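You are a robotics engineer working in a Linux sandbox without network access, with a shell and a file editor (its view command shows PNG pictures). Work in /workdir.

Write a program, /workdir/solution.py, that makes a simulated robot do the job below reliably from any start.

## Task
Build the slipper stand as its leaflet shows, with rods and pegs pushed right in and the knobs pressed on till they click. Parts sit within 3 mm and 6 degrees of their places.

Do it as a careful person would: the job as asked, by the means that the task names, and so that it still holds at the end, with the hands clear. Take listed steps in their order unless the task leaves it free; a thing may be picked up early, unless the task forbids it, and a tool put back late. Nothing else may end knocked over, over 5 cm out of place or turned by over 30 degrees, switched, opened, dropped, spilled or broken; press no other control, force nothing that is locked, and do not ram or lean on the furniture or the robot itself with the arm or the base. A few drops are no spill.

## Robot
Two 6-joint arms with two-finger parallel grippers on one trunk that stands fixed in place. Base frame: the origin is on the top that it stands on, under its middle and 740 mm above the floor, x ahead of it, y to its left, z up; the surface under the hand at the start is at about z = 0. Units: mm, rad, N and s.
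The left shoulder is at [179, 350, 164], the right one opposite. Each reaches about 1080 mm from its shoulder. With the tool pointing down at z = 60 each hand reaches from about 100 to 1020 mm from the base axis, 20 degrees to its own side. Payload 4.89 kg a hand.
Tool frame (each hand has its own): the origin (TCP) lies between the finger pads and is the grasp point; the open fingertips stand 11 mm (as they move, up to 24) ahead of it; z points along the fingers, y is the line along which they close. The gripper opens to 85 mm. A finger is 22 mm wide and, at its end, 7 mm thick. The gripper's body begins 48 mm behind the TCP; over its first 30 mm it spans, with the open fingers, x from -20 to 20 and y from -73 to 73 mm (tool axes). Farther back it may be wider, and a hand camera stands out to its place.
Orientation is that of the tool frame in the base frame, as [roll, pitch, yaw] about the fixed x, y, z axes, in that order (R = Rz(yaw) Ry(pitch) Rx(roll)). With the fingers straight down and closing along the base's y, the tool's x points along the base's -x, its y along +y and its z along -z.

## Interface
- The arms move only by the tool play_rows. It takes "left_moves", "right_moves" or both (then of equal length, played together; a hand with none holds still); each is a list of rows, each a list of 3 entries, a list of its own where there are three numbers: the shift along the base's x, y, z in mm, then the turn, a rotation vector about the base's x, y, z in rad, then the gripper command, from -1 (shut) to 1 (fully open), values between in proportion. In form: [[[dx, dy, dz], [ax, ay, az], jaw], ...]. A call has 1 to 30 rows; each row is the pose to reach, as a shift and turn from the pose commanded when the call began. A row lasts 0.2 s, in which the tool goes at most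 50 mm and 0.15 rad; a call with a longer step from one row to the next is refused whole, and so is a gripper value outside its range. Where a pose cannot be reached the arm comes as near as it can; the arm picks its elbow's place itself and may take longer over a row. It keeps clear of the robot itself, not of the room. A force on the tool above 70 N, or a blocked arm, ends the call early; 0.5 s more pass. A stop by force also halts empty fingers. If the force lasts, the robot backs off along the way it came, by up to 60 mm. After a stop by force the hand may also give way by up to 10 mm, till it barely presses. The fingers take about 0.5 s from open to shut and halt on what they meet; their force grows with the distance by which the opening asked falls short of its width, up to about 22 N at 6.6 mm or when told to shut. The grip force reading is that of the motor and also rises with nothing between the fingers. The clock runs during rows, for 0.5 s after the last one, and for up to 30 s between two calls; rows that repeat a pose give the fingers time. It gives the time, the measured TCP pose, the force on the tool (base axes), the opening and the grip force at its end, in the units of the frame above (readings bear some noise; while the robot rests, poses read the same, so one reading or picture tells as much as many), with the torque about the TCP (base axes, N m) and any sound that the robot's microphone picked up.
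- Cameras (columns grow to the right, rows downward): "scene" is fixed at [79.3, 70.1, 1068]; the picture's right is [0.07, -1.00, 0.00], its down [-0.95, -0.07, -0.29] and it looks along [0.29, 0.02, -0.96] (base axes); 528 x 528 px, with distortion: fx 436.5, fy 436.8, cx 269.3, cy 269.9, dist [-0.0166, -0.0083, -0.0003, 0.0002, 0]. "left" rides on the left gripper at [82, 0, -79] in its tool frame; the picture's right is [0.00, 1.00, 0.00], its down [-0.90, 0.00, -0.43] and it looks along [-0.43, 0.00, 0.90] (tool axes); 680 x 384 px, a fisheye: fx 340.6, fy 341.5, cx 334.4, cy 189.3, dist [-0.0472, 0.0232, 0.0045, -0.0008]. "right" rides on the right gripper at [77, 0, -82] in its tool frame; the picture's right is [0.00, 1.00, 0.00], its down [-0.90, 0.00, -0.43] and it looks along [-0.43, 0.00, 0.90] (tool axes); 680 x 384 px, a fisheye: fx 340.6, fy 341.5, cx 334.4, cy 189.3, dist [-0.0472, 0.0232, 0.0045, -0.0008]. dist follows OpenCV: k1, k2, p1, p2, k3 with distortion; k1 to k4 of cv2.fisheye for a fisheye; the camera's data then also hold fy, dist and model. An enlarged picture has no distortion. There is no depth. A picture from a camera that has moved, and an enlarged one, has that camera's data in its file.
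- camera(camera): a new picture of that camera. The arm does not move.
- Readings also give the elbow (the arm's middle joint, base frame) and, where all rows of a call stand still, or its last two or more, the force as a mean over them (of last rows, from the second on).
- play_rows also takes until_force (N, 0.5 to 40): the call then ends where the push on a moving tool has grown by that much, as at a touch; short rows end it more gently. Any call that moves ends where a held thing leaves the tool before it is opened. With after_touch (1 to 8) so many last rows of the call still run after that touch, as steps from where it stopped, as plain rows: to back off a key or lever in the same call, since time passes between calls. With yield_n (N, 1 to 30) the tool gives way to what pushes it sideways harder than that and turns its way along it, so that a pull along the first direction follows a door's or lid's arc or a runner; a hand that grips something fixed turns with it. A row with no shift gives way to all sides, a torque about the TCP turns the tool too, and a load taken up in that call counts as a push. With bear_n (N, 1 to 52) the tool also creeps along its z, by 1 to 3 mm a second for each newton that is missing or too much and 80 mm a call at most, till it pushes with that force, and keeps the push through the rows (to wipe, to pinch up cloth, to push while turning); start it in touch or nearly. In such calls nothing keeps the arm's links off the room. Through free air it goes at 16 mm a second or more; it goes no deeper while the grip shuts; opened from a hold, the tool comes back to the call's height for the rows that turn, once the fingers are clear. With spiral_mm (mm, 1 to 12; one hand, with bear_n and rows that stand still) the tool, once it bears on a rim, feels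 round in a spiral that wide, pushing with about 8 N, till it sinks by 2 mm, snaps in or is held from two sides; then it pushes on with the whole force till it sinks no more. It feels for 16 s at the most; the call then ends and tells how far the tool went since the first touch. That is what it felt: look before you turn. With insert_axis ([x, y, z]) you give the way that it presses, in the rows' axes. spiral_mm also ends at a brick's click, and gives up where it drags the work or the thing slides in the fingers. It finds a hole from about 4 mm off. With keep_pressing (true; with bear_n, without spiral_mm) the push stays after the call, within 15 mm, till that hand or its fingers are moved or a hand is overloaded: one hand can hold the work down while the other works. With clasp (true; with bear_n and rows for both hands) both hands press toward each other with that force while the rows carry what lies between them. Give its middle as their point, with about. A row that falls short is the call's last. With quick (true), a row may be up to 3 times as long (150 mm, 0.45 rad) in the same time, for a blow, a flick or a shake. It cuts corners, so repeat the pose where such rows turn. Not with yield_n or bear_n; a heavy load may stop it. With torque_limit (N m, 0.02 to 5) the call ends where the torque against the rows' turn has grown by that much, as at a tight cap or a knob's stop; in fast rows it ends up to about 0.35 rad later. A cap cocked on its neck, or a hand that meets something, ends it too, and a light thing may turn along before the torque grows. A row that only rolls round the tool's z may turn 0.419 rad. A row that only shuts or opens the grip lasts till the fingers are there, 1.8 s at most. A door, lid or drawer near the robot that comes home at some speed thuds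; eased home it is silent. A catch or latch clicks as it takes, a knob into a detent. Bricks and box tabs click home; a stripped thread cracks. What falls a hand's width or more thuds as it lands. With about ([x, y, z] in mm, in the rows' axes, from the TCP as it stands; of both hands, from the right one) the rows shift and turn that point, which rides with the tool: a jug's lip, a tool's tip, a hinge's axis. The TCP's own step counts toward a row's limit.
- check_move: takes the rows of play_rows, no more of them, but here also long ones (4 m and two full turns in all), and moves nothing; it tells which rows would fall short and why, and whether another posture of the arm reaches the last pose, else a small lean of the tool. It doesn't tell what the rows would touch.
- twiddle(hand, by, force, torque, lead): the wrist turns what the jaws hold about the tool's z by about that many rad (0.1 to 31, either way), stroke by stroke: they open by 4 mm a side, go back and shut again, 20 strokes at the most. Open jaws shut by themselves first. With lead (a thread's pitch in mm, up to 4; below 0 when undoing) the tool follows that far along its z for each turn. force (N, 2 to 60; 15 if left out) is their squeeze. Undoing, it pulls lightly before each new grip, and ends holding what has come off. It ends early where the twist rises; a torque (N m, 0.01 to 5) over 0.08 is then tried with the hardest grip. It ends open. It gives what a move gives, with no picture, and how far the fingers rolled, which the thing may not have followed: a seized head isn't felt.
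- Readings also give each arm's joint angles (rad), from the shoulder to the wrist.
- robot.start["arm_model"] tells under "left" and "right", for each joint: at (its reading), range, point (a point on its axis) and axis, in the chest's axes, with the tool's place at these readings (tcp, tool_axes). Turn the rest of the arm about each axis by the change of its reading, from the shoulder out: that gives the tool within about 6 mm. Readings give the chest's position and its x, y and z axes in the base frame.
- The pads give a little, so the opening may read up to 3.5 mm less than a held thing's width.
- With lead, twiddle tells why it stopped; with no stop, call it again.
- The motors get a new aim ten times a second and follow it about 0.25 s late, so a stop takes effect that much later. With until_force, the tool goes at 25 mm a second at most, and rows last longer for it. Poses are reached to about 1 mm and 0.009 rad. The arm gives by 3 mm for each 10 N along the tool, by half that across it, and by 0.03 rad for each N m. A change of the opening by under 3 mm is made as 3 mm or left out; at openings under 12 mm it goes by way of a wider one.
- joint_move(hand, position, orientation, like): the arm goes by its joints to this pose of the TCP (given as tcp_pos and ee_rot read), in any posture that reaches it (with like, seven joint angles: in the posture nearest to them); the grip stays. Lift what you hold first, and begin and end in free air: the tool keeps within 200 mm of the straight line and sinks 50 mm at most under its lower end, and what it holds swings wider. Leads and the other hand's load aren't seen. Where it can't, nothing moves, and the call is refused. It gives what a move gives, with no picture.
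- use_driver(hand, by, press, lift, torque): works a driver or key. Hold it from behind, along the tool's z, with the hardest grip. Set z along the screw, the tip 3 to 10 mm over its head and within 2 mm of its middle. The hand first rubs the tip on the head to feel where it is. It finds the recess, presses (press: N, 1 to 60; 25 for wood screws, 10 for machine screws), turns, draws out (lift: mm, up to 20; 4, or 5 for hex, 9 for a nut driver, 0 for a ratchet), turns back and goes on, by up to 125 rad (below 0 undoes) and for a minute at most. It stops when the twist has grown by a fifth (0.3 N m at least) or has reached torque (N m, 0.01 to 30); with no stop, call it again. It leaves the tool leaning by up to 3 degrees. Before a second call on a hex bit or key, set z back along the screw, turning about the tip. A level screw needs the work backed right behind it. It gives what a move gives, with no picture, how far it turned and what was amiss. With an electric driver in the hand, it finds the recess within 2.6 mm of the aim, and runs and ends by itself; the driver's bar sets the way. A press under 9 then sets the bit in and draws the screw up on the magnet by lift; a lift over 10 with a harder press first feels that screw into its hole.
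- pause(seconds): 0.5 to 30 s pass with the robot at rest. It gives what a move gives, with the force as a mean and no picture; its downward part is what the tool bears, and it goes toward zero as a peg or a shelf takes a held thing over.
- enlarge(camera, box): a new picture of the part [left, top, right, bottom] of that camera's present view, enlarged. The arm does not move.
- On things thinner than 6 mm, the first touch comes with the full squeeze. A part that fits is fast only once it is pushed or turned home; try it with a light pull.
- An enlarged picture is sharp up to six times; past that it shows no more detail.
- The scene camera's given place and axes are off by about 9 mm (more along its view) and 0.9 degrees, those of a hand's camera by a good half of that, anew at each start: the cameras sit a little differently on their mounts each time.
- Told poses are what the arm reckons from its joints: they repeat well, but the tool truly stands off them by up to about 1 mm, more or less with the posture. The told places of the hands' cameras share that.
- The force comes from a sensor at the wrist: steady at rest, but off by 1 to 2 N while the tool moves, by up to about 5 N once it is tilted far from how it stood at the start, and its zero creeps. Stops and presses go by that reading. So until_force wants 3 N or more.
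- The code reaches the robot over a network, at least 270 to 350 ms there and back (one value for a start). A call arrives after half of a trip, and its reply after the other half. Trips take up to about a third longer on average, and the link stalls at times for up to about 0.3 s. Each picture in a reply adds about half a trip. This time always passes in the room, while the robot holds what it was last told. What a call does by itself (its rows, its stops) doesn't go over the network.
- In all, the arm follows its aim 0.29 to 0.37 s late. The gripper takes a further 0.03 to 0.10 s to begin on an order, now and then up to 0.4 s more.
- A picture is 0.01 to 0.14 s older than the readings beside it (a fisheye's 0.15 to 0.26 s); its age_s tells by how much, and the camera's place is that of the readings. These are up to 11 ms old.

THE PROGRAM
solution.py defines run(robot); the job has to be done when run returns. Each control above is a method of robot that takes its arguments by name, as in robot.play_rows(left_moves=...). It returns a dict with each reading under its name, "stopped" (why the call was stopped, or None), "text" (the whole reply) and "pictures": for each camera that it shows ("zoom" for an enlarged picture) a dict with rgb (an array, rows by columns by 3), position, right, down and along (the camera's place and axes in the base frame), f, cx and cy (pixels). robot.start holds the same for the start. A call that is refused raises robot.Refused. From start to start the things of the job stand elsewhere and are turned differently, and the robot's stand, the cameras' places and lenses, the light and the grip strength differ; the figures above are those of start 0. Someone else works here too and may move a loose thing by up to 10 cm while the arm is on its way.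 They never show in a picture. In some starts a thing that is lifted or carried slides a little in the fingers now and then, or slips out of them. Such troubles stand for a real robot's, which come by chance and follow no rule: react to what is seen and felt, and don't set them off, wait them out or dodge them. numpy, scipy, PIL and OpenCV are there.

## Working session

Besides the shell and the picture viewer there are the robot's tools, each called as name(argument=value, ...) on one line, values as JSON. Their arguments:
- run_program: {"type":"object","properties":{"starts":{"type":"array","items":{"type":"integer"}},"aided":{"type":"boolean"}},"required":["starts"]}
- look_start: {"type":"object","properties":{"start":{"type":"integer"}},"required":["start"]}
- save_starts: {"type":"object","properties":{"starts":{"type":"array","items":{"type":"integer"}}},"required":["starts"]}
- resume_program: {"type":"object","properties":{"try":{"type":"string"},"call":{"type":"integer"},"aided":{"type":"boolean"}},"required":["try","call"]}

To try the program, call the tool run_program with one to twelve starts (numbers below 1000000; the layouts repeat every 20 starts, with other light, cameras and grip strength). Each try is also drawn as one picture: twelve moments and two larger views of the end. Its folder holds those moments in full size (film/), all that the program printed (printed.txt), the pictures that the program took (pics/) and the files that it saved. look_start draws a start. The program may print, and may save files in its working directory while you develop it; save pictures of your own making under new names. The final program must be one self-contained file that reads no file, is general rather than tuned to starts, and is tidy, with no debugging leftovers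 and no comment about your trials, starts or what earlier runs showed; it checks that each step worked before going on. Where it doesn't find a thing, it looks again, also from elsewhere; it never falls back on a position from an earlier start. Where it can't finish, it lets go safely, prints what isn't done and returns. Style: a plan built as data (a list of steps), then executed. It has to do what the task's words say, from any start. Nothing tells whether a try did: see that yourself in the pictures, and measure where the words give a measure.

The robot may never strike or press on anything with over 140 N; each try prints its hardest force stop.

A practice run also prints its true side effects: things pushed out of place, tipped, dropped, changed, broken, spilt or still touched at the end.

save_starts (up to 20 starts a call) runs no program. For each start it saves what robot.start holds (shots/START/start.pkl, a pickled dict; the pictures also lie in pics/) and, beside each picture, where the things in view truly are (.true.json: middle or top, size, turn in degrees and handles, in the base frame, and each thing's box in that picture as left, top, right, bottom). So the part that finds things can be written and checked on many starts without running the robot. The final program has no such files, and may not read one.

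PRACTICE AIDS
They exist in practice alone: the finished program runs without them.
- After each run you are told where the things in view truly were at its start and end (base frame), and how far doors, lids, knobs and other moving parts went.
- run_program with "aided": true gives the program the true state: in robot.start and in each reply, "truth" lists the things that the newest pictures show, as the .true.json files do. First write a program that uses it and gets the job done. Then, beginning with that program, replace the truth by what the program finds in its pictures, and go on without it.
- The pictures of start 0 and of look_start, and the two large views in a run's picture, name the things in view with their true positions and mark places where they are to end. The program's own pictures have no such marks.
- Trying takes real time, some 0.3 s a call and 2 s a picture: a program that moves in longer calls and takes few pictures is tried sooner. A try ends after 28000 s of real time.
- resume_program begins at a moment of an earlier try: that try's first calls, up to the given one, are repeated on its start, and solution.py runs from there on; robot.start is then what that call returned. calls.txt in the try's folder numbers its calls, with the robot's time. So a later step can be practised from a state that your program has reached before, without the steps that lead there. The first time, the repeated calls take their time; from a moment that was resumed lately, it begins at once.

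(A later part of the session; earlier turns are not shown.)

run_program(starts=[382,383,384,385,386,387,388,390,392,394,398,399])

```text
start 382: the program ran to its end; ended at 1005 s after 582 calls; force stops 0; side effects: none; picture: runs/094_start382/film.png
truly, at the start (base frame, mm): slipper stand base middle [200.0, 41.0, 12.0], turned 100.0 degrees; heel plate middle [458.0, 282.0, 20.0], turned -97.0 degrees; cross rail middle [371.0, -282.0, 20.0], turned -97.0 degrees; slipper sign middle [448.0, -230.0, 22.0], turned -97.0 degrees; side board middle [473.0, 453.0, 86.0], turned -97.0 degrees; brass rod middle [261.0, -272.0, 22.0], turned -7.0 degrees; locking peg middle [332.0, 276.0, 22.0], turned 174.0 degrees; side board middle [466.0, 394.0, 86.0], turned -97.0 degrees; brass rod middle [306.0, -277.0, 22.0], turned -6.0 degrees; locking peg middle [432.0, -369.0, 22.0], turned -178.0 degrees; rod knob middle [352.0, 438.0, 22.0], turned -6.0 degrees; rod knob middle [344.0, 368.0, 22.0], turned -6.0 degrees; slipper stand leaflet middle [610.0, 8.0, 133.0], turned -97.0 degrees; rod tray middle [353.0, -280.0, 10.0], turned -97.0 degrees; board tray middle [425.0, 346.0, 11.0], turned -97.0 degrees
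truly, at the end (base frame, mm): slipper stand base middle [400.0, 34.0, 12.0], turned -96.0 degrees; heel plate middle [400.0, 34.0, 33.0], turned -96.0 degrees; cross rail middle [400.0, 34.0, 141.0], turned -96.0 degrees; slipper sign middle [400.0, 33.0, 155.0], turned -96.0 degrees; side board middle [408.0, 115.0, 88.0], turned -96.0 degrees; brass rod middle [453.0, 26.0, 115.0], turned 174.0 degrees; locking peg middle [409.0, 123.0, 152.0], turned 174.0 degrees; side board middle [392.0, -46.0, 88.0], turned -96.0 degrees; brass rod middle [346.0, 37.0, 115.0], turned -6.0 degrees; locking peg middle [391.0, -56.0, 152.0], turned 174.0 degrees; rod knob middle [356.0, 139.0, 115.0], turned -6.0 degrees; rod knob middle [464.0, 128.0, 115.0], turned -6.0 degrees; board tray middle [425.0, 346.0, 11.0], turned -97.0 degrees; rod tray middle [354.0, -280.0, 10.0], turned -96.0 degrees
The slipper stand is built.

start 383: the program ran to its end; ended at 993 s after 574 calls; force stops 0; side effects: none; picture: runs/094_start383/film.png
truly, at the start (base frame, mm): slipper stand base middle [260.0, 59.0, 12.0], turned -166.0 degrees; heel plate middle [379.0, 336.0, 20.0], turned -88.0 degrees; cross rail middle [374.0, -235.0, 20.0], turned -88.0 degrees; slipper sign middle [443.0, -173.0, 22.0], turned -88.0 degrees; side board middle [369.0, 507.0, 86.0], turned -88.0 degrees; brass rod middle [264.0, -241.0, 22.0], turned 2.0 degrees; locking peg middle [255.0, 312.0, 22.0], turned -178.0 degrees; side board middle [371.0, 447.0, 86.0], turned -88.0 degrees; brass rod middle [309.0, -239.0, 22.0], turned 2.0 degrees; locking peg middle [447.0, -313.0, 22.0], turned -170.0 degrees; rod knob middle [251.0, 475.0, 22.0], turned 2.0 degrees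; rod knob middle [253.0, 404.0, 22.0], turned 2.0 degrees; slipper stand leaflet middle [569.0, 86.0, 133.0], turned -88.0 degrees; rod tray middle [356.0, -235.0, 10.0], turned -88.0 degrees; board tray middle [337.0, 394.0, 11.0], turned -88.0 degrees
truly, at the end (base frame, mm): slipper stand base middle [363.0, 76.0, 12.0], turned -87.0 degrees; heel plate middle [363.0, 76.0, 33.0], turned -86.0 degrees; cross rail middle [362.0, 77.0, 141.0], turned -87.0 degrees; slipper sign middle [362.0, 78.0, 155.0], turned -87.0 degrees; side board middle [359.0, 157.0, 88.0], turned -87.0 degrees; brass rod middle [310.0, 71.0, 115.0], turned 3.0 degrees; locking peg middle [358.0, 167.0, 152.0], turned 3.0 degrees; side board middle [367.0, -5.0, 88.0], turned -87.0 degrees; brass rod middle [418.0, 77.0, 115.0], turned 3.0 degrees; locking peg middle [367.0, -13.0, 152.0], turned 4.0 degrees; rod knob middle [305.0, 173.0, 115.0], turned -177.0 degrees; rod knob middle [412.0, 179.0, 115.0], turned -177.0 degrees; board tray middle [338.0, 395.0, 11.0], turned -88.0 degrees; rod tray middle [356.0, -235.0, 10.0], turned -88.0 degrees; slipper stand leaflet middle [569.0, 86.0, 133.0], turned -88.0 degrees
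The slipper stand is built.

start 384: the program ran to its end; ended at 1030 s after 562 calls; force stops 0; side effects: none; picture: runs/094_start384/film.png
truly, at the start (base frame, mm): slipper stand base middle [307.0, -22.0, 12.0], turned -56.0 degrees; heel plate middle [433.0, 231.0, 20.0], turned -91.0 degrees; cross rail middle [399.0, -338.0, 20.0], turned -91.0 degrees; slipper sign middle [470.0, -280.0, 22.0], turned -91.0 degrees; side board middle [432.0, 403.0, 86.0], turned -91.0 degrees; brass rod middle [289.0, -338.0, 22.0], turned -1.0 degrees; locking peg middle [308.0, 214.0, 22.0], turned 179.0 degrees; side board middle [430.0, 343.0, 86.0], turned -91.0 degrees; brass rod middle [334.0, -339.0, 22.0], turned -1.0 degrees; locking peg middle [468.0, -420.0, 22.0], turned -173.0 degrees; rod knob middle [312.0, 376.0, 22.0], turned -1.0 degrees; rod knob middle [311.0, 306.0, 22.0], turned -1.0 degrees; slipper stand leaflet middle [610.0, -28.0, 133.0], turned -91.0 degrees; rod tray middle [381.0, -338.0, 10.0], turned -91.0 degrees; board tray middle [394.0, 292.0, 11.0], turned -91.0 degrees
truly, at the end (base frame, mm): slipper stand base middle [401.0, -24.0, 12.0], turned -93.0 degrees; heel plate middle [401.0, -24.0, 33.0], turned -93.0 degrees; cross rail middle [402.0, -24.0, 141.0], turned -93.0 degrees; slipper sign middle [403.0, -25.0, 155.0], turned -93.0 degrees; side board middle [405.0, 57.0, 88.0], turned -93.0 degrees; brass rod middle [455.0, -29.0, 115.0], turned 178.0 degrees; locking peg middle [405.0, 66.0, 152.0], turned 178.0 degrees; side board middle [398.0, -105.0, 88.0], turned -93.0 degrees; brass rod middle [348.0, -24.0, 115.0], turned -2.0 degrees; locking peg middle [398.0, -114.0, 152.0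], turned 178.0 degrees; rod knob middle [352.0, 79.0, 115.0], turned -2.0 degrees; rod knob middle [459.0, 74.0, 115.0], turned -2.0 degrees; board tray middle [394.0, 292.0, 11.0], turned -91.0 degrees; rod tray middle [381.0, -338.0, 10.0], turned -91.0 degrees
The slipper stand is built.

start 385: the program ran to its end; ended at 959 s after 567 calls; force stops 0; side effects: none; picture: runs/094_start385/film.png
truly, at the start (base frame, mm): slipper stand base middle [220.0, 78.0, 12.0], turned -74.0 degrees; heel plate middle [381.0, 322.0, 20.0], turned -93.0 degrees; cross rail middle [340.0, -333.0, 19.0], turned -92.0 degrees; slipper sign middle [398.0, -190.0, 22.0], turned -93.0 degrees; side board middle [387.0, 494.0, 86.0], turned -94.0 degrees; brass rod middle [214.0, -241.0, 22.0], turned -3.0 degrees; locking peg middle [255.0, 310.0, 22.0], turned 177.0 degrees; side board middle [383.0, 435.0, 86.0], turned -93.0 degrees; brass rod middle [259.0, -243.0, 22.0], turned -3.0 degrees; locking peg middle [390.0, -329.0, 22.0], turned -175.0 degrees; rod knob middle [266.0, 472.0, 22.0], turned -3.0 degrees; rod knob middle [262.0, 403.0, 22.0], turned -3.0 degrees; slipper stand leaflet middle [547.0, 57.0, 133.0], turned -93.0 degrees; rod tray middle [307.0, -244.0, 10.0], turned -93.0 degrees; board tray middle [345.0, 385.0, 11.0], turned -94.0 degrees
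truly, at the end (base frame, mm): slipper stand base middle [337.0, 68.0, 12.0], turned -93.0 degrees; heel plate middle [337.0, 69.0, 33.0], turned -93.0 degrees; cross rail middle [336.0, 68.0, 141.0], turned -93.0 degrees; slipper sign middle [335.0, 67.0, 155.0], turned -93.0 degrees; side board middle [341.0, 149.0, 88.0], turned -93.0 degrees; brass rod middle [390.0, 63.0, 115.0], turned 177.0 degrees; locking peg middle [341.0, 158.0, 152.0], turned -4.0 degrees; side board middle [332.0, -13.0, 88.0], turned -93.0 degrees; brass rod middle [282.0, 68.0, 115.0], turned 177.0 degrees; locking peg middle [331.0, -22.0, 152.0], turned 178.0 degrees; rod knob middle [288.0, 171.0, 115.0], turned -3.0 degrees; rod knob middle [396.0, 165.0, 115.0], turned 177.0 degrees; board tray middle [345.0, 385.0, 11.0], turned -94.0 degrees; rod tray middle [307.0, -244.0, 10.0], turned -93.0 degrees; slipper stand leaflet middle [547.0, 57.0, 133.0], turned -93.0 degrees
The slipper stand is built.

start 386: the program ran to its end; ended at 1003 s after 566 calls; force stops 0; side effects: none; picture: runs/094_start386/film.png
truly, at the start (base frame, mm): slipper stand base middle [220.0, 102.0, 12.0], turned 12.0 degrees; heel plate middle [402.0, 344.0, 20.0], turned -92.0 degrees; cross rail middle [355.0, -225.0, 20.0], turned -92.0 degrees; slipper sign middle [427.0, -168.0, 22.0], turned -92.0 degrees; side board middle [404.0, 516.0, 86.0], turned -93.0 degrees; brass rod middle [244.0, -222.0, 22.0], turned -2.0 degrees; locking peg middle [276.0, 329.0, 22.0], turned 178.0 degrees; side board middle [401.0, 456.0, 86.0], turned -92.0 degrees; brass rod middle [289.0, -224.0, 22.0], turned -2.0 degrees; locking peg middle [421.0, -307.0, 22.0],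 turned -174.0 degrees; rod knob middle [284.0, 492.0, 22.0], turned -2.0 degrees; rod knob middle [281.0, 422.0, 22.0], turned -2.0 degrees; board tray middle [364.0, 406.0, 11.0], turned -93.0 degrees; rod tray middle [337.0, -224.0, 10.0], turned -92.0 degrees; slipper stand leaflet middle [572.0, 81.0, 133.0], turned -92.0 degrees
truly, at the end (base frame, mm): slipper stand base middle [363.0, 96.0, 12.0], turned -94.0 degrees; heel plate middle [363.0, 96.0, 33.0], turned -94.0 degrees; cross rail middle [364.0, 96.0, 141.0], turned -94.0 degrees; slipper sign middle [363.0, 96.0, 155.0], turned -94.0 degrees; side board middle [370.0, 177.0, 88.0], turned -94.0 degrees; brass rod middle [417.0, 90.0, 115.0], turned 176.0 degrees; locking peg middle [370.0, 186.0, 152.0], turned -3.0 degrees; side board middle [358.0, 15.0, 88.0], turned -94.0 degrees; brass rod middle [310.0, 96.0, 115.0], turned -4.0 degrees; locking peg middle [357.0, 6.0, 152.0], turned 176.0 degrees; rod knob middle [316.0, 199.0, 115.0], turned 176.0 degrees; rod knob middle [424.0, 192.0, 115.0], turned -4.0 degrees; board tray middle [364.0, 406.0, 11.0], turned -93.0 degrees; rod tray middle [337.0, -224.0, 10.0], turned -92.0 degrees
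The slipper stand is built.

start 387: the program ran to its end; ended at 971 s after 568 calls; force stops 0; side effects: none; picture: runs/094_start387/film.png
truly, at the start (base frame, mm): slipper stand base middle [276.0, 97.0, 12.0], turned 156.0 degrees; heel plate middle [378.0, 348.0, 20.0], turned -89.0 degrees; cross rail middle [366.0, -223.0, 20.0], turned -89.0 degrees; slipper sign middle [435.0, -162.0, 22.0], turned -89.0 degrees; side board middle [370.0, 519.0, 86.0], turned -89.0 degrees; brass rod middle [256.0, -227.0, 22.0], turned 1.0 degrees; locking peg middle [253.0, 325.0, 22.0], turned -178.0 degrees; side board middle [371.0, 459.0, 86.0], turned -89.0 degrees; brass rod middle [301.0, -226.0, 22.0], turned 1.0 degrees; locking peg middle [438.0, -301.0, 22.0], turned -171.0 degrees; rod knob middle [251.0, 488.0, 22.0], turned 1.0 degrees; rod knob middle [253.0, 418.0, 22.0], turned 1.0 degrees; board tray middle [337.0, 407.0, 11.0], turned -89.0 degrees; rod tray middle [348.0, -223.0, 10.0], turned -89.0 degrees; slipper stand leaflet middle [564.0, 96.0, 133.0], turned -89.0 degrees
truly, at the end (base frame, mm): slipper stand base middle [346.0, 94.0, 12.0], turned -91.0 degrees; heel plate middle [345.0, 94.0, 33.0], turned -91.0 degrees; cross rail middle [346.0, 94.0, 141.0], turned -91.0 degrees; slipper sign middle [347.0, 94.0, 155.0], turned -91.0 degrees; side board middle [347.0, 175.0, 88.0], turned -91.0 degrees; brass rod middle [292.0, 92.0, 115.0], turned -1.0 degrees; locking peg middle [347.0, 184.0, 152.0], turned 0.0 degrees; side board middle [345.0, 13.0, 88.0], turned -91.0 degrees; brass rod middle [400.0, 90.0, 115.0], turned -1.0 degrees; locking peg middle [345.0, 4.0, 152.0], turned 180.0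 degrees; rod knob middle [294.0, 194.0, 115.0], turned 179.0 degrees; rod knob middle [401.0, 193.0, 115.0], turned 179.0 degrees; board tray middle [337.0, 407.0, 11.0], turned -89.0 degrees; rod tray middle [348.0, -223.0, 10.0], turned -89.0 degrees; slipper stand leaflet middle [564.0, 96.0, 133.0], turned -89.0 degrees
The slipper stand is built.

start 388: the program ran to its end; ended at 990 s after 550 calls; force stops 0; side effects: none; picture: runs/094_start388/film.png
truly, at the start (base frame, mm): slipper stand base middle [263.0, 92.0, 12.0], turned 21.0 degrees; heel plate middle [453.0, 352.0, 20.0], turned -95.0 degrees; cross rail middle [378.0, -214.0, 20.0], turned -95.0 degrees; slipper sign middle [453.0, -161.0, 22.0], turned -95.0 degrees; side board middle [464.0, 523.0, 86.0], turned -95.0 degrees; brass rod middle [268.0, -206.0, 22.0], turned -5.0 degrees; locking peg middle [327.0, 343.0, 22.0], turned 175.0 degrees; side board middle [459.0, 463.0, 86.0], turned -95.0 degrees; brass rod middle [313.0, -210.0, 22.0], turned -5.0 degrees; locking peg middle [440.0, -300.0, 22.0], turned -177.0 degrees; rod knob middle [343.0, 505.0, 22.0], turned -5.0 degrees; rod knob middle [336.0, 435.0, 22.0], turned -5.0 degrees; slipper stand leaflet middle [611.0, 81.0, 133.0], turned -95.0 degrees; rod tray middle [360.0, -212.0, 10.0], turned -95.0 degrees; board tray middle [419.0, 415.0, 11.0], turned -95.0 degrees
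truly, at the end (base frame, mm): slipper stand base middle [406.0, 101.0, 12.0], turned -98.0 degrees; heel plate middle [406.0, 101.0, 33.0], turned -98.0 degrees; cross rail middle [407.0, 101.0, 141.0], turned -98.0 degrees; slipper sign middle [407.0, 102.0, 155.0], turned -98.0 degrees; side board middle [418.0, 182.0, 88.0], turned -98.0 degrees; brass rod middle [459.0, 92.0, 115.0], turned -8.0 degrees; locking peg middle [419.0, 190.0, 152.0], turned 172.0 degrees; side board middle [395.0, 22.0, 88.0], turned -98.0 degrees; brass rod middle [352.0, 107.0, 115.0], turned -8.0 degrees; locking peg middle [394.0, 12.0, 152.0], turned 172.0 degrees; rod knob middle [367.0, 209.0, 115.0], turned -8.0 degrees; rod knob middle [474.0, 193.0, 115.0], turned -8.0 degrees; board tray middle [419.0, 415.0, 11.0], turned -95.0 degrees; rod tray middle [360.0, -212.0, 10.0], turned -95.0 degrees
The slipper stand is built.

start 390: the program ran to its end; ended at 986 s after 562 calls; force stops 0; side effects: none; picture: runs/094_start390/film.png
truly, at the start (base frame, mm): slipper stand base middle [364.0, 156.0, 12.0], turned -84.0 degrees; heel plate middle [409.0, 391.0, 20.0], turned -90.0 degrees; cross rail middle [389.0, -179.0, 20.0], turned -90.0 degrees; slipper sign middle [458.0, -119.0, 22.0], turned -90.0 degrees; side board middle [404.0, 563.0, 86.0], turned -90.0 degrees; brass rod middle [278.0, -181.0, 22.0], turned 0.0 degrees; locking peg middle [284.0, 371.0, 22.0], turned -179.0 degrees; side board middle [404.0, 503.0, 86.0], turned -90.0 degrees; brass rod middle [323.0, -181.0, 22.0], turned 0.0 degrees; locking peg middle [459.0, -259.0, 22.0], turned -172.0 degrees; rod knob middle [285.0, 534.0, 22.0], turned 0.0 degrees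; rod knob middle [285.0, 464.0, 22.0], turned 1.0 degrees; slipper stand leaflet middle [592.0, 137.0, 133.0], turned -90.0 degrees; rod tray middle [370.0, -179.0, 10.0], turned -90.0 degrees; board tray middle [369.0, 451.0, 11.0], turned -90.0 degrees
truly, at the end (base frame, mm): slipper stand base middle [380.0, 132.0, 12.0], turned -88.0 degrees; heel plate middle [379.0, 133.0, 33.0], turned -88.0 degrees; cross rail middle [379.0, 132.0, 141.0], turned -88.0 degrees; slipper sign middle [379.0, 131.0, 155.0], turned -88.0 degrees; side board middle [377.0, 213.0, 88.0], turned -88.0 degrees; brass rod middle [434.0, 132.0, 115.0], turned 2.0 degrees; locking peg middle [377.0, 222.0, 152.0], turned 0.0 degrees; side board middle [382.0, 52.0, 88.0], turned -88.0 degrees; brass rod middle [326.0, 128.0, 115.0], turned 2.0 degrees; locking peg middle [382.0, 42.0, 152.0], turned -179.0 degrees; rod knob middle [323.0, 231.0, 115.0], turned 2.0 degrees; rod knob middle [431.0, 234.0, 115.0], turned -178.0 degrees; board tray middle [370.0, 451.0, 11.0], turned -90.0 degrees; rod tray middle [370.0, -179.0, 10.0], turned -90.0 degrees; slipper stand leaflet middle [592.0, 137.0, 133.0], turned -90.0 degrees
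The slipper stand is built.

start 392: the program ran to its end; ended at 946 s after 555 calls; force stops 0; side effects: none; picture: runs/094_start392/film.png
truly, at the start (base frame, mm): slipper stand base middle [242.0, -7.0, 12.0], turned -43.0 degrees; heel plate middle [409.0, 260.0, 20.0], turned -86.0 degrees; cross rail middle [427.0, -310.0, 20.0], turned -86.0 degrees; slipper sign middle [493.0, -246.0, 22.0], turned -86.0 degrees; side board middle [392.0, 431.0, 86.0], turned -86.0 degrees; brass rod middle [317.0, -321.0, 22.0], turned 4.0 degrees; locking peg middle [286.0, 231.0, 22.0], turned -175.0 degrees; side board middle [396.0, 371.0, 86.0], turned -86.0 degrees; brass rod middle [362.0, -317.0, 22.0], turned 4.0 degrees; locking peg middle [503.0, -385.0, 22.0], turned -168.0 degrees; rod knob middle [276.0, 393.0, 22.0], turned 4.0 degrees; rod knob middle [280.0, 323.0, 22.0], turned 4.0 degrees; slipper stand leaflet middle [609.0, 18.0, 133.0], turned -86.0 degrees; rod tray middle [409.0, -312.0, 10.0], turned -86.0 degrees; board tray middle [365.0, 317.0, 11.0], turned -86.0 degrees
truly, at the end (base frame, mm): slipper stand base middle [396.0, 6.0, 12.0], turned -89.0 degrees; heel plate middle [396.0, 7.0, 33.0], turned -89.0 degrees; cross rail middle [397.0, 6.0, 141.0], turned -89.0 degrees; slipper sign middle [397.0, 7.0, 155.0], turned -89.0 degrees; side board middle [395.0, 88.0, 88.0], turned -89.0 degrees; brass rod middle [343.0, 3.0, 115.0], turned 1.0 degrees; locking peg middle [395.0, 96.0, 152.0], turned -179.0 degrees; side board middle [397.0, -75.0, 88.0], turned -90.0 degrees; brass rod middle [451.0, 5.0, 115.0], turned 1.0 degrees; locking peg middle [397.0, -84.0, 152.0], turned -179.0 degrees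; rod knob middle [341.0, 106.0, 115.0], turned -179.0 degrees; rod knob middle [449.0, 107.0, 115.0], turned -179.0 degrees; board tray middle [365.0, 317.0, 11.0], turned -86.0 degrees; rod tray middle [409.0, -312.0, 10.0], turned -86.0 degrees
The slipper stand is built.

start 394: the program ran to its end; ended at 1023 s after 643 calls; force stops 0; side effects: none; picture: runs/094_start394/film.png
truly, at the start (base frame, mm): slipper stand base middle [186.0, -14.0, 12.0], turned -102.0 degrees; heel plate middle [313.0, 254.0, 20.0], turned -90.0 degrees; cross rail middle [319.0, -295.0, 19.0], turned 90.0 degrees; slipper sign middle [361.0, -256.0, 22.0], turned -90.0 degrees; side board middle [307.0, 427.0, 86.0], turned -90.0 degrees; brass rod middle [180.0, -318.0, 22.0], turned 0.0 degrees; locking peg middle [188.0, 234.0, 22.0], turned -179.0 degrees; side board middle [307.0, 366.0, 86.0], turned -90.0 degrees; brass rod middle [225.0, -318.0, 22.0], turned 0.0 degrees; locking peg middle [361.0, -396.0, 22.0], turned -172.0 degrees; rod knob middle [188.0, 397.0, 22.0], turned 0.0 degrees; rod knob middle [188.0, 327.0, 22.0], turned 0.0 degrees; slipper stand leaflet middle [495.0, 0.0, 133.0], turned -90.0 degrees; rod tray middle [273.0, -316.0, 10.0], turned -90.0 degrees; blue plug middle [471.0, -697.0, 8.0], turned -90.0 degrees
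truly, at the end (base frame, mm): slipper stand base middle [283.0, 5.0, 12.0], turned -83.0 degrees; heel plate middle [283.0, 4.0, 33.0], turned -83.0 degrees; cross rail middle [282.0, 4.0, 141.0], turned 97.0 degrees; slipper sign middle [282.0, 4.0, 155.0], turned -83.0 degrees; side board middle [272.0, 85.0, 88.0], turned -83.0 degrees; brass rod middle [336.0, 8.0, 115.0], turned 7.0 degrees; locking peg middle [271.0, 93.0, 152.0], turned -173.0 degrees; side board middle [292.0, -76.0, 88.0], turned -83.0 degrees; brass rod middle [229.0, -5.0, 115.0], turned -173.0 degrees; locking peg middle [293.0, -85.0, 152.0], turned -173.0 degrees; rod knob middle [216.0, 97.0, 115.0], turned -173.0 degrees; rod knob middle [323.0, 110.0, 115.0], turned -173.0 degrees; board tray middle [272.0, 315.0, 11.0], turned -90.0 degrees; rod tray middle [273.0, -316.0, 10.0], turned -90.0 degrees; slipper stand leaflet middle [495.0, 0.0, 133.0], turned -90.0 degrees
The slipper stand is built.

start 398: the program ran to its end; ended at 962 s after 556 calls; force stops 0; side effects: none; picture: runs/094_start398/film.png
truly, at the start (base frame, mm): slipper stand base middle [305.0, 118.0, 12.0], turned -118.0 degrees; heel plate middle [438.0, 373.0, 20.0], turned -89.0 degrees; cross rail middle [432.0, -155.0, 20.0], turned -85.0 degrees; slipper sign middle [496.0, -136.0, 22.0], turned -89.0 degrees; side board middle [429.0, 545.0, 86.0], turned -89.0 degrees; brass rod middle [317.0, -202.0, 22.0], turned 1.0 degrees; locking peg middle [313.0, 351.0, 22.0], turned -178.0 degrees; side board middle [430.0, 485.0, 86.0], turned -89.0 degrees; brass rod middle [362.0, -201.0, 22.0], turned 1.0 degrees; locking peg middle [499.0, -276.0, 22.0], turned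 -171.0 degrees; rod knob middle [311.0, 513.0, 22.0], turned 1.0 degrees; rod knob middle [312.0, 443.0, 22.0], turned 2.0 degrees; rod tray middle [409.0, -198.0, 10.0], turned -89.0 degrees; slipper stand leaflet middle [625.0, 122.0, 133.0], turned -89.0 degrees; board tray middle [396.0, 432.0, 11.0], turned -89.0 degrees
truly, at the end (base frame, mm): slipper stand base middle [413.0, 119.0, 12.0], turned -87.0 degrees; heel plate middle [413.0, 119.0, 33.0], turned -87.0 degrees; cross rail middle [413.0, 119.0, 141.0], turned -87.0 degrees; slipper sign middle [413.0, 118.0, 155.0], turned -87.0 degrees; side board middle [409.0, 200.0, 88.0], turned -87.0 degrees; brass rod middle [359.0, 114.0, 115.0], turned 3.0 degrees; locking peg middle [408.0, 209.0, 152.0], turned -177.0 degrees; side board middle [417.0, 38.0, 88.0], turned -87.0 degrees; brass rod middle [466.0, 119.0, 115.0], turned 3.0 degrees; locking peg middle [418.0, 29.0, 152.0], turned -177.0 degrees; rod knob middle [354.0, 217.0, 115.0], turned 3.0 degrees; rod knob middle [461.0, 222.0, 115.0], turned 3.0 degrees; board tray middle [396.0, 432.0, 11.0], turned -89.0 degrees; rod tray middle [410.0, -198.0, 10.0], turned -89.0 degrees
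The slipper stand is built.

start 399: the program ran to its end; ended at 1147 s after 679 calls; force stops 0; side effects: none; picture: runs/094_start399/film.png
truly, at the start (base frame, mm): slipper stand base middle [278.0, 151.0, 12.0], turned 149.0 degrees; heel plate middle [370.0, 377.0, 20.0], turned -91.0 degrees; cross rail middle [334.0, -192.0, 20.0], turned -91.0 degrees; slipper sign middle [405.0, -134.0, 22.0], turned -91.0 degrees; side board middle [369.0, 549.0, 86.0], turned -91.0 degrees; brass rod middle [223.0, -192.0, 22.0], turned -1.0 degrees; locking peg middle [244.0, 360.0, 22.0], turned 179.0 degrees; side board middle [367.0, 489.0, 86.0], turned -91.0 degrees; brass rod middle [268.0, -193.0, 22.0], turned -1.0 degrees; locking peg middle [402.0, -274.0, 22.0], turned -173.0 degrees; rod knob middle [249.0, 523.0, 22.0], turned -1.0 degrees; rod knob middle [247.0, 453.0, 22.0], turned -1.0 degrees; slipper stand leaflet middle [545.0, 118.0, 133.0], turned -91.0 degrees; board tray middle [331.0, 438.0, 11.0], turned -91.0 degrees; rod tray middle [316.0, -192.0, 10.0], turned -91.0 degrees
truly, at the end (base frame, mm): slipper stand base middle [333.0, 124.0, 12.0], turned -90.0 degrees; heel plate middle [333.0, 125.0, 33.0], turned -90.0 degrees; cross rail middle [332.0, 124.0, 141.0], turned -90.0 degrees; slipper sign middle [331.0, 124.0, 155.0], turned -90.0 degrees; side board middle [332.0, 205.0, 88.0], turned -90.0 degrees; brass rod middle [386.0, 122.0, 115.0], turned 0.0 degrees; locking peg middle [332.0, 214.0, 152.0], turned 0.0 degrees; side board middle [333.0, 44.0, 88.0], turned -90.0 degrees; brass rod middle [278.0, 121.0, 115.0], turned 0.0 degrees; locking peg middle [333.0, 34.0, 152.0], turned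 -179.0 degrees; rod knob middle [278.0, 224.0, 115.0], turned -180.0 degrees; rod knob middle [385.0, 225.0, 115.0], turned -180.0 degrees; board tray middle [331.0, 439.0, 11.0], turned -92.0 degrees; rod tray middle [315.0, -192.0, 10.0], turned -92.0 degrees; slipper stand leaflet middle [545.0, 118.0, 133.0], turned -91.0 degrees
base, label to the front: the fingers do not get round the base's wall
base, label to the front: the base is not where it was
right peg: the fingers did not close on the peg alone
The slipper stand is built.
```

```bash
cd /workdir && cmp solution.py final_v16.py && echo same && wc -l solution.py && ls && cat ends.py && cat chk.py && ls -d */ | head -50
```

```text
same
1770 solution.py
__pycache__
build.sh
cal0.pkl
chk.py
dbg.py
dev.py
ed.py
ends.py
final.sh
final_042.py
final_v10.py
final_v14.py
final_v16.py
g.sh
lib0.py
mk.sh
mont.py
pics
refit.py
runs
s.sh
shots
solution.py
src
src_v1
src_v10
src_v11
src_v12
src_v13
src_v14
src_v15
src_v16
src_v2
src_v3
src_v4
src_v5
src_v6
src_v7
src_v8
src_v9
start0
t1.py
t10.py
t11.py
t12.py
t13.py
t14.py
t15.py
t16.py
t17.py
t18.py
t19.py
t2.py
t3.py
t4.py
t5.py
t6.py
t7.py
t8.py
t9.py
v.py
x1.py
x10.py
x11.py
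x12.py
x13.py
x14.py
x15.py
x16.py
x17.py
x18.py
x2.py
x3.py
x4.py
x5.py
x6.py
x7.py
x8.py
x9.py
x_survey.py
import sys,glob,cv2,numpy as np
ims=[]
for d in sorted(glob.glob(f'runs/{sys.argv[1]}_start*')):
    f=sorted(glob.glob(d+'/pics/*_zoom.png'))[-1]
    im=cv2.resize(cv2.imread(f),(340,340),interpolation=cv2.INTER_AREA); im=(255*(im/255.)**0.75).astype(np.uint8)
    cv2.putText(im,d.split('start')[1],(5,25),0,0.8,(0,255,0),2); ims.append(im)
while len(ims)%4: ims.append(ims[0]*0)
cv2.imwrite('/tmp/m.png',np.vstack([np.hstack(ims[i:i+4]) for i in range(0,len(ims),4)]))
import sys, numpy as np
# line: start bx by yaw | plate rail sign | 2 boards | 2 rods | 2 pegs | 2 knobs   (x y each)
SEATS=[[(0,0)],[(0,0)],[(0,0)]]+[[(81,0),(-81,0)]]*2+[[(2,54),(2,-54)]]*2+[[(90,0),(-90,0)]]*2+[[(-99.5,54),(-99.5,-54)]]*2
N='plate rail sign board board rod rod peg peg knob knob'.split()
for l in sys.stdin:
    v=[float(x) for x in l.replace('|',' ').split()]
    if not v: continue
    s,bx,by,yaw=v[:4]; P=np.array(v[4:]).reshape(-1,2)-(bx,by); best=None
    for a in np.radians(yaw+np.linspace(-.5,.5,11)):
        Q=P@np.array([[np.cos(a),-np.sin(a)],[np.sin(a),np.cos(a)]])
        e=np.array([min(np.linalg.norm(q-np.array(t)) for t in T) for q,T in zip(Q,SEATS)])
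        if best is None or (e**2).sum()<(best**2).sum(): best=e
    print(int(s),'worst %.1f mm (%s)'%(best.max(),N[best.argmax()]))
__pycache__/
pics/
runs/
shots/
src/
src_v1/
src_v10/
src_v11/
src_v12/
src_v13/
src_v14/
src_v15/
src_v16/
src_v2/
src_v3/
src_v4/
src_v5/
src_v6/
src_v7/
src_v8/
src_v9/
start0/
```

```bash
cd /workdir && python ends.py 094 && ls -d runs/094* && ls runs/094_start399 && cat runs/094_start399/printed.txt
```

```text
runs/094_start382
runs/094_start383
runs/094_start384
runs/094_start385
runs/094_start386
runs/094_start387
runs/094_start388
runs/094_start390
runs/094_start392
runs/094_start394
runs/094_start398
runs/094_start399
calls.txt
film
film.png
pics
printed.txt
solution.py
base, label to the front: the fingers do not get round the base's wall
base, label to the front: the base is not where it was
right peg: the fingers did not close on the peg alone
The slipper stand is built.
```

View /tmp/m.png

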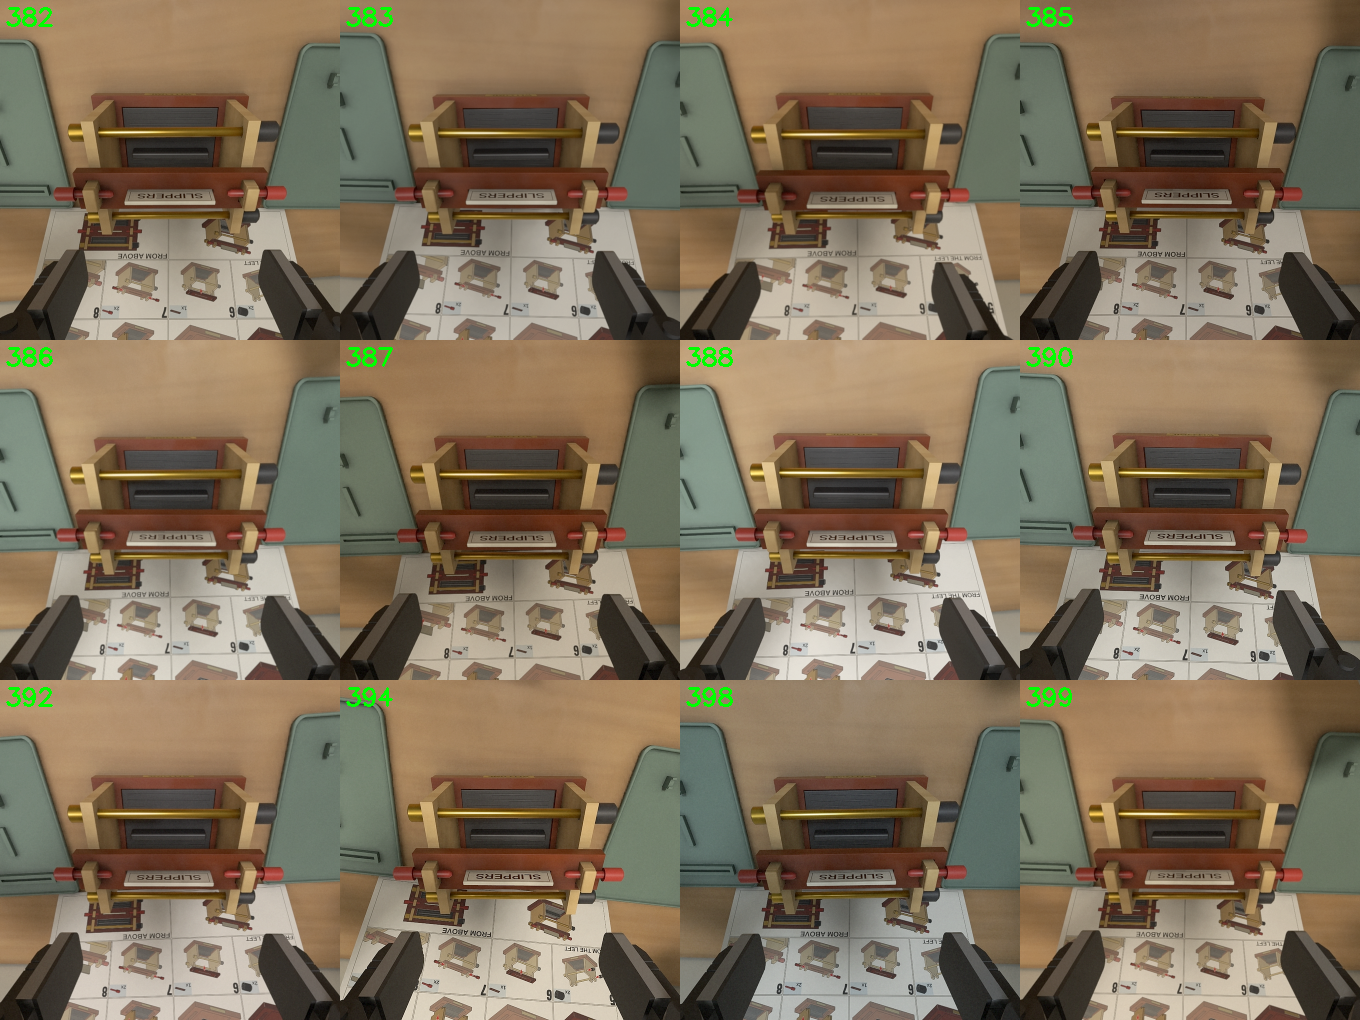

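View /workdir/runs/094_start399/film.png

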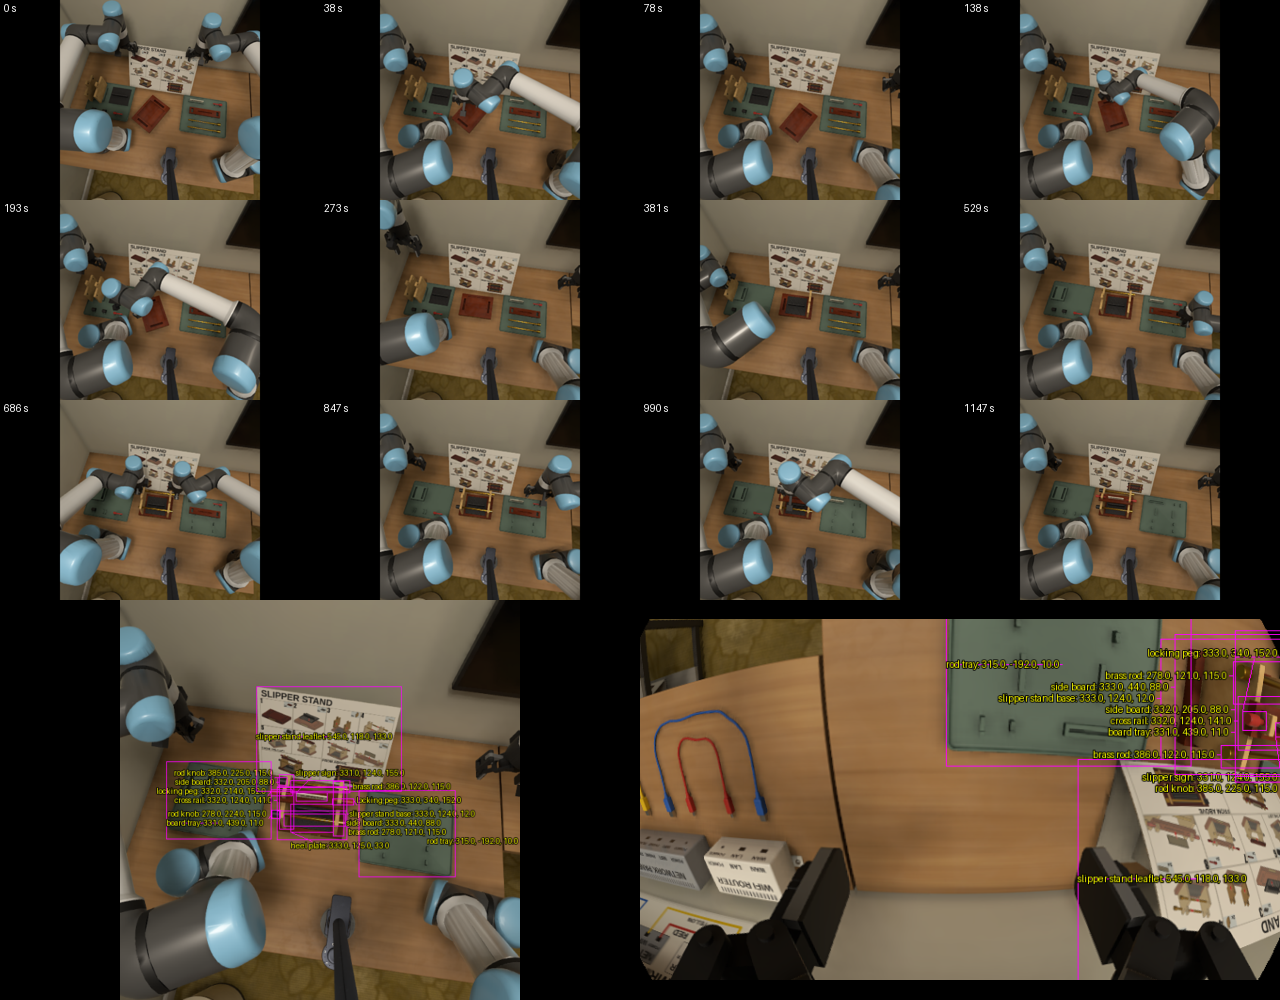

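```bash
cd /workdir && ls runs/094_start399/film; for d in runs/094_start*; do cmp $d/solution.py solution.py && echo -n "$d same: " && tail -1 $d/printed.txt; done; ls runs | sed 's/.*start//' | sort -n | uniq | tail -30 | tr '\n' ' '
```

```text
00_0s.png
01_38s.png
02_78s.png
03_138s.png
04_193s.png
05_273s.png
06_381s.png
07_529s.png
08_686s.png
09_847s.png
10_990s.png
11_1147s.png
runs/094_start382 same: The slipper stand is built.
runs/094_start383 same: The slipper stand is built.
runs/094_start384 same: The slipper stand is built.
runs/094_start385 same: The slipper stand is built.
runs/094_start386 same: The slipper stand is built.
runs/094_start387 same: The slipper stand is built.
runs/094_start388 same: The slipper stand is built.
runs/094_start390 same: The slipper stand is built.
runs/094_start392 same: The slipper stand is built.
runs/094_start394 same: The slipper stand is built.
runs/094_start398 same: The slipper stand is built.
runs/094_start399 same: The slipper stand is built.
366 367 368 369 370 371 372 373 374 375 376 377 378 379 380 381 382 383 384 385 386 387 388 389 390 392 394 396 398 399 
```

```bash
cd /workdir && echo "399 333 124 -90 | 333 125 332 124 331 124 | 333 44 332 205 | 278 121 386 122 | 333 34 332 214 | 385 225 278 224" | python chk.py
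```

```text
399 worst 2.0 mm (sign)
```

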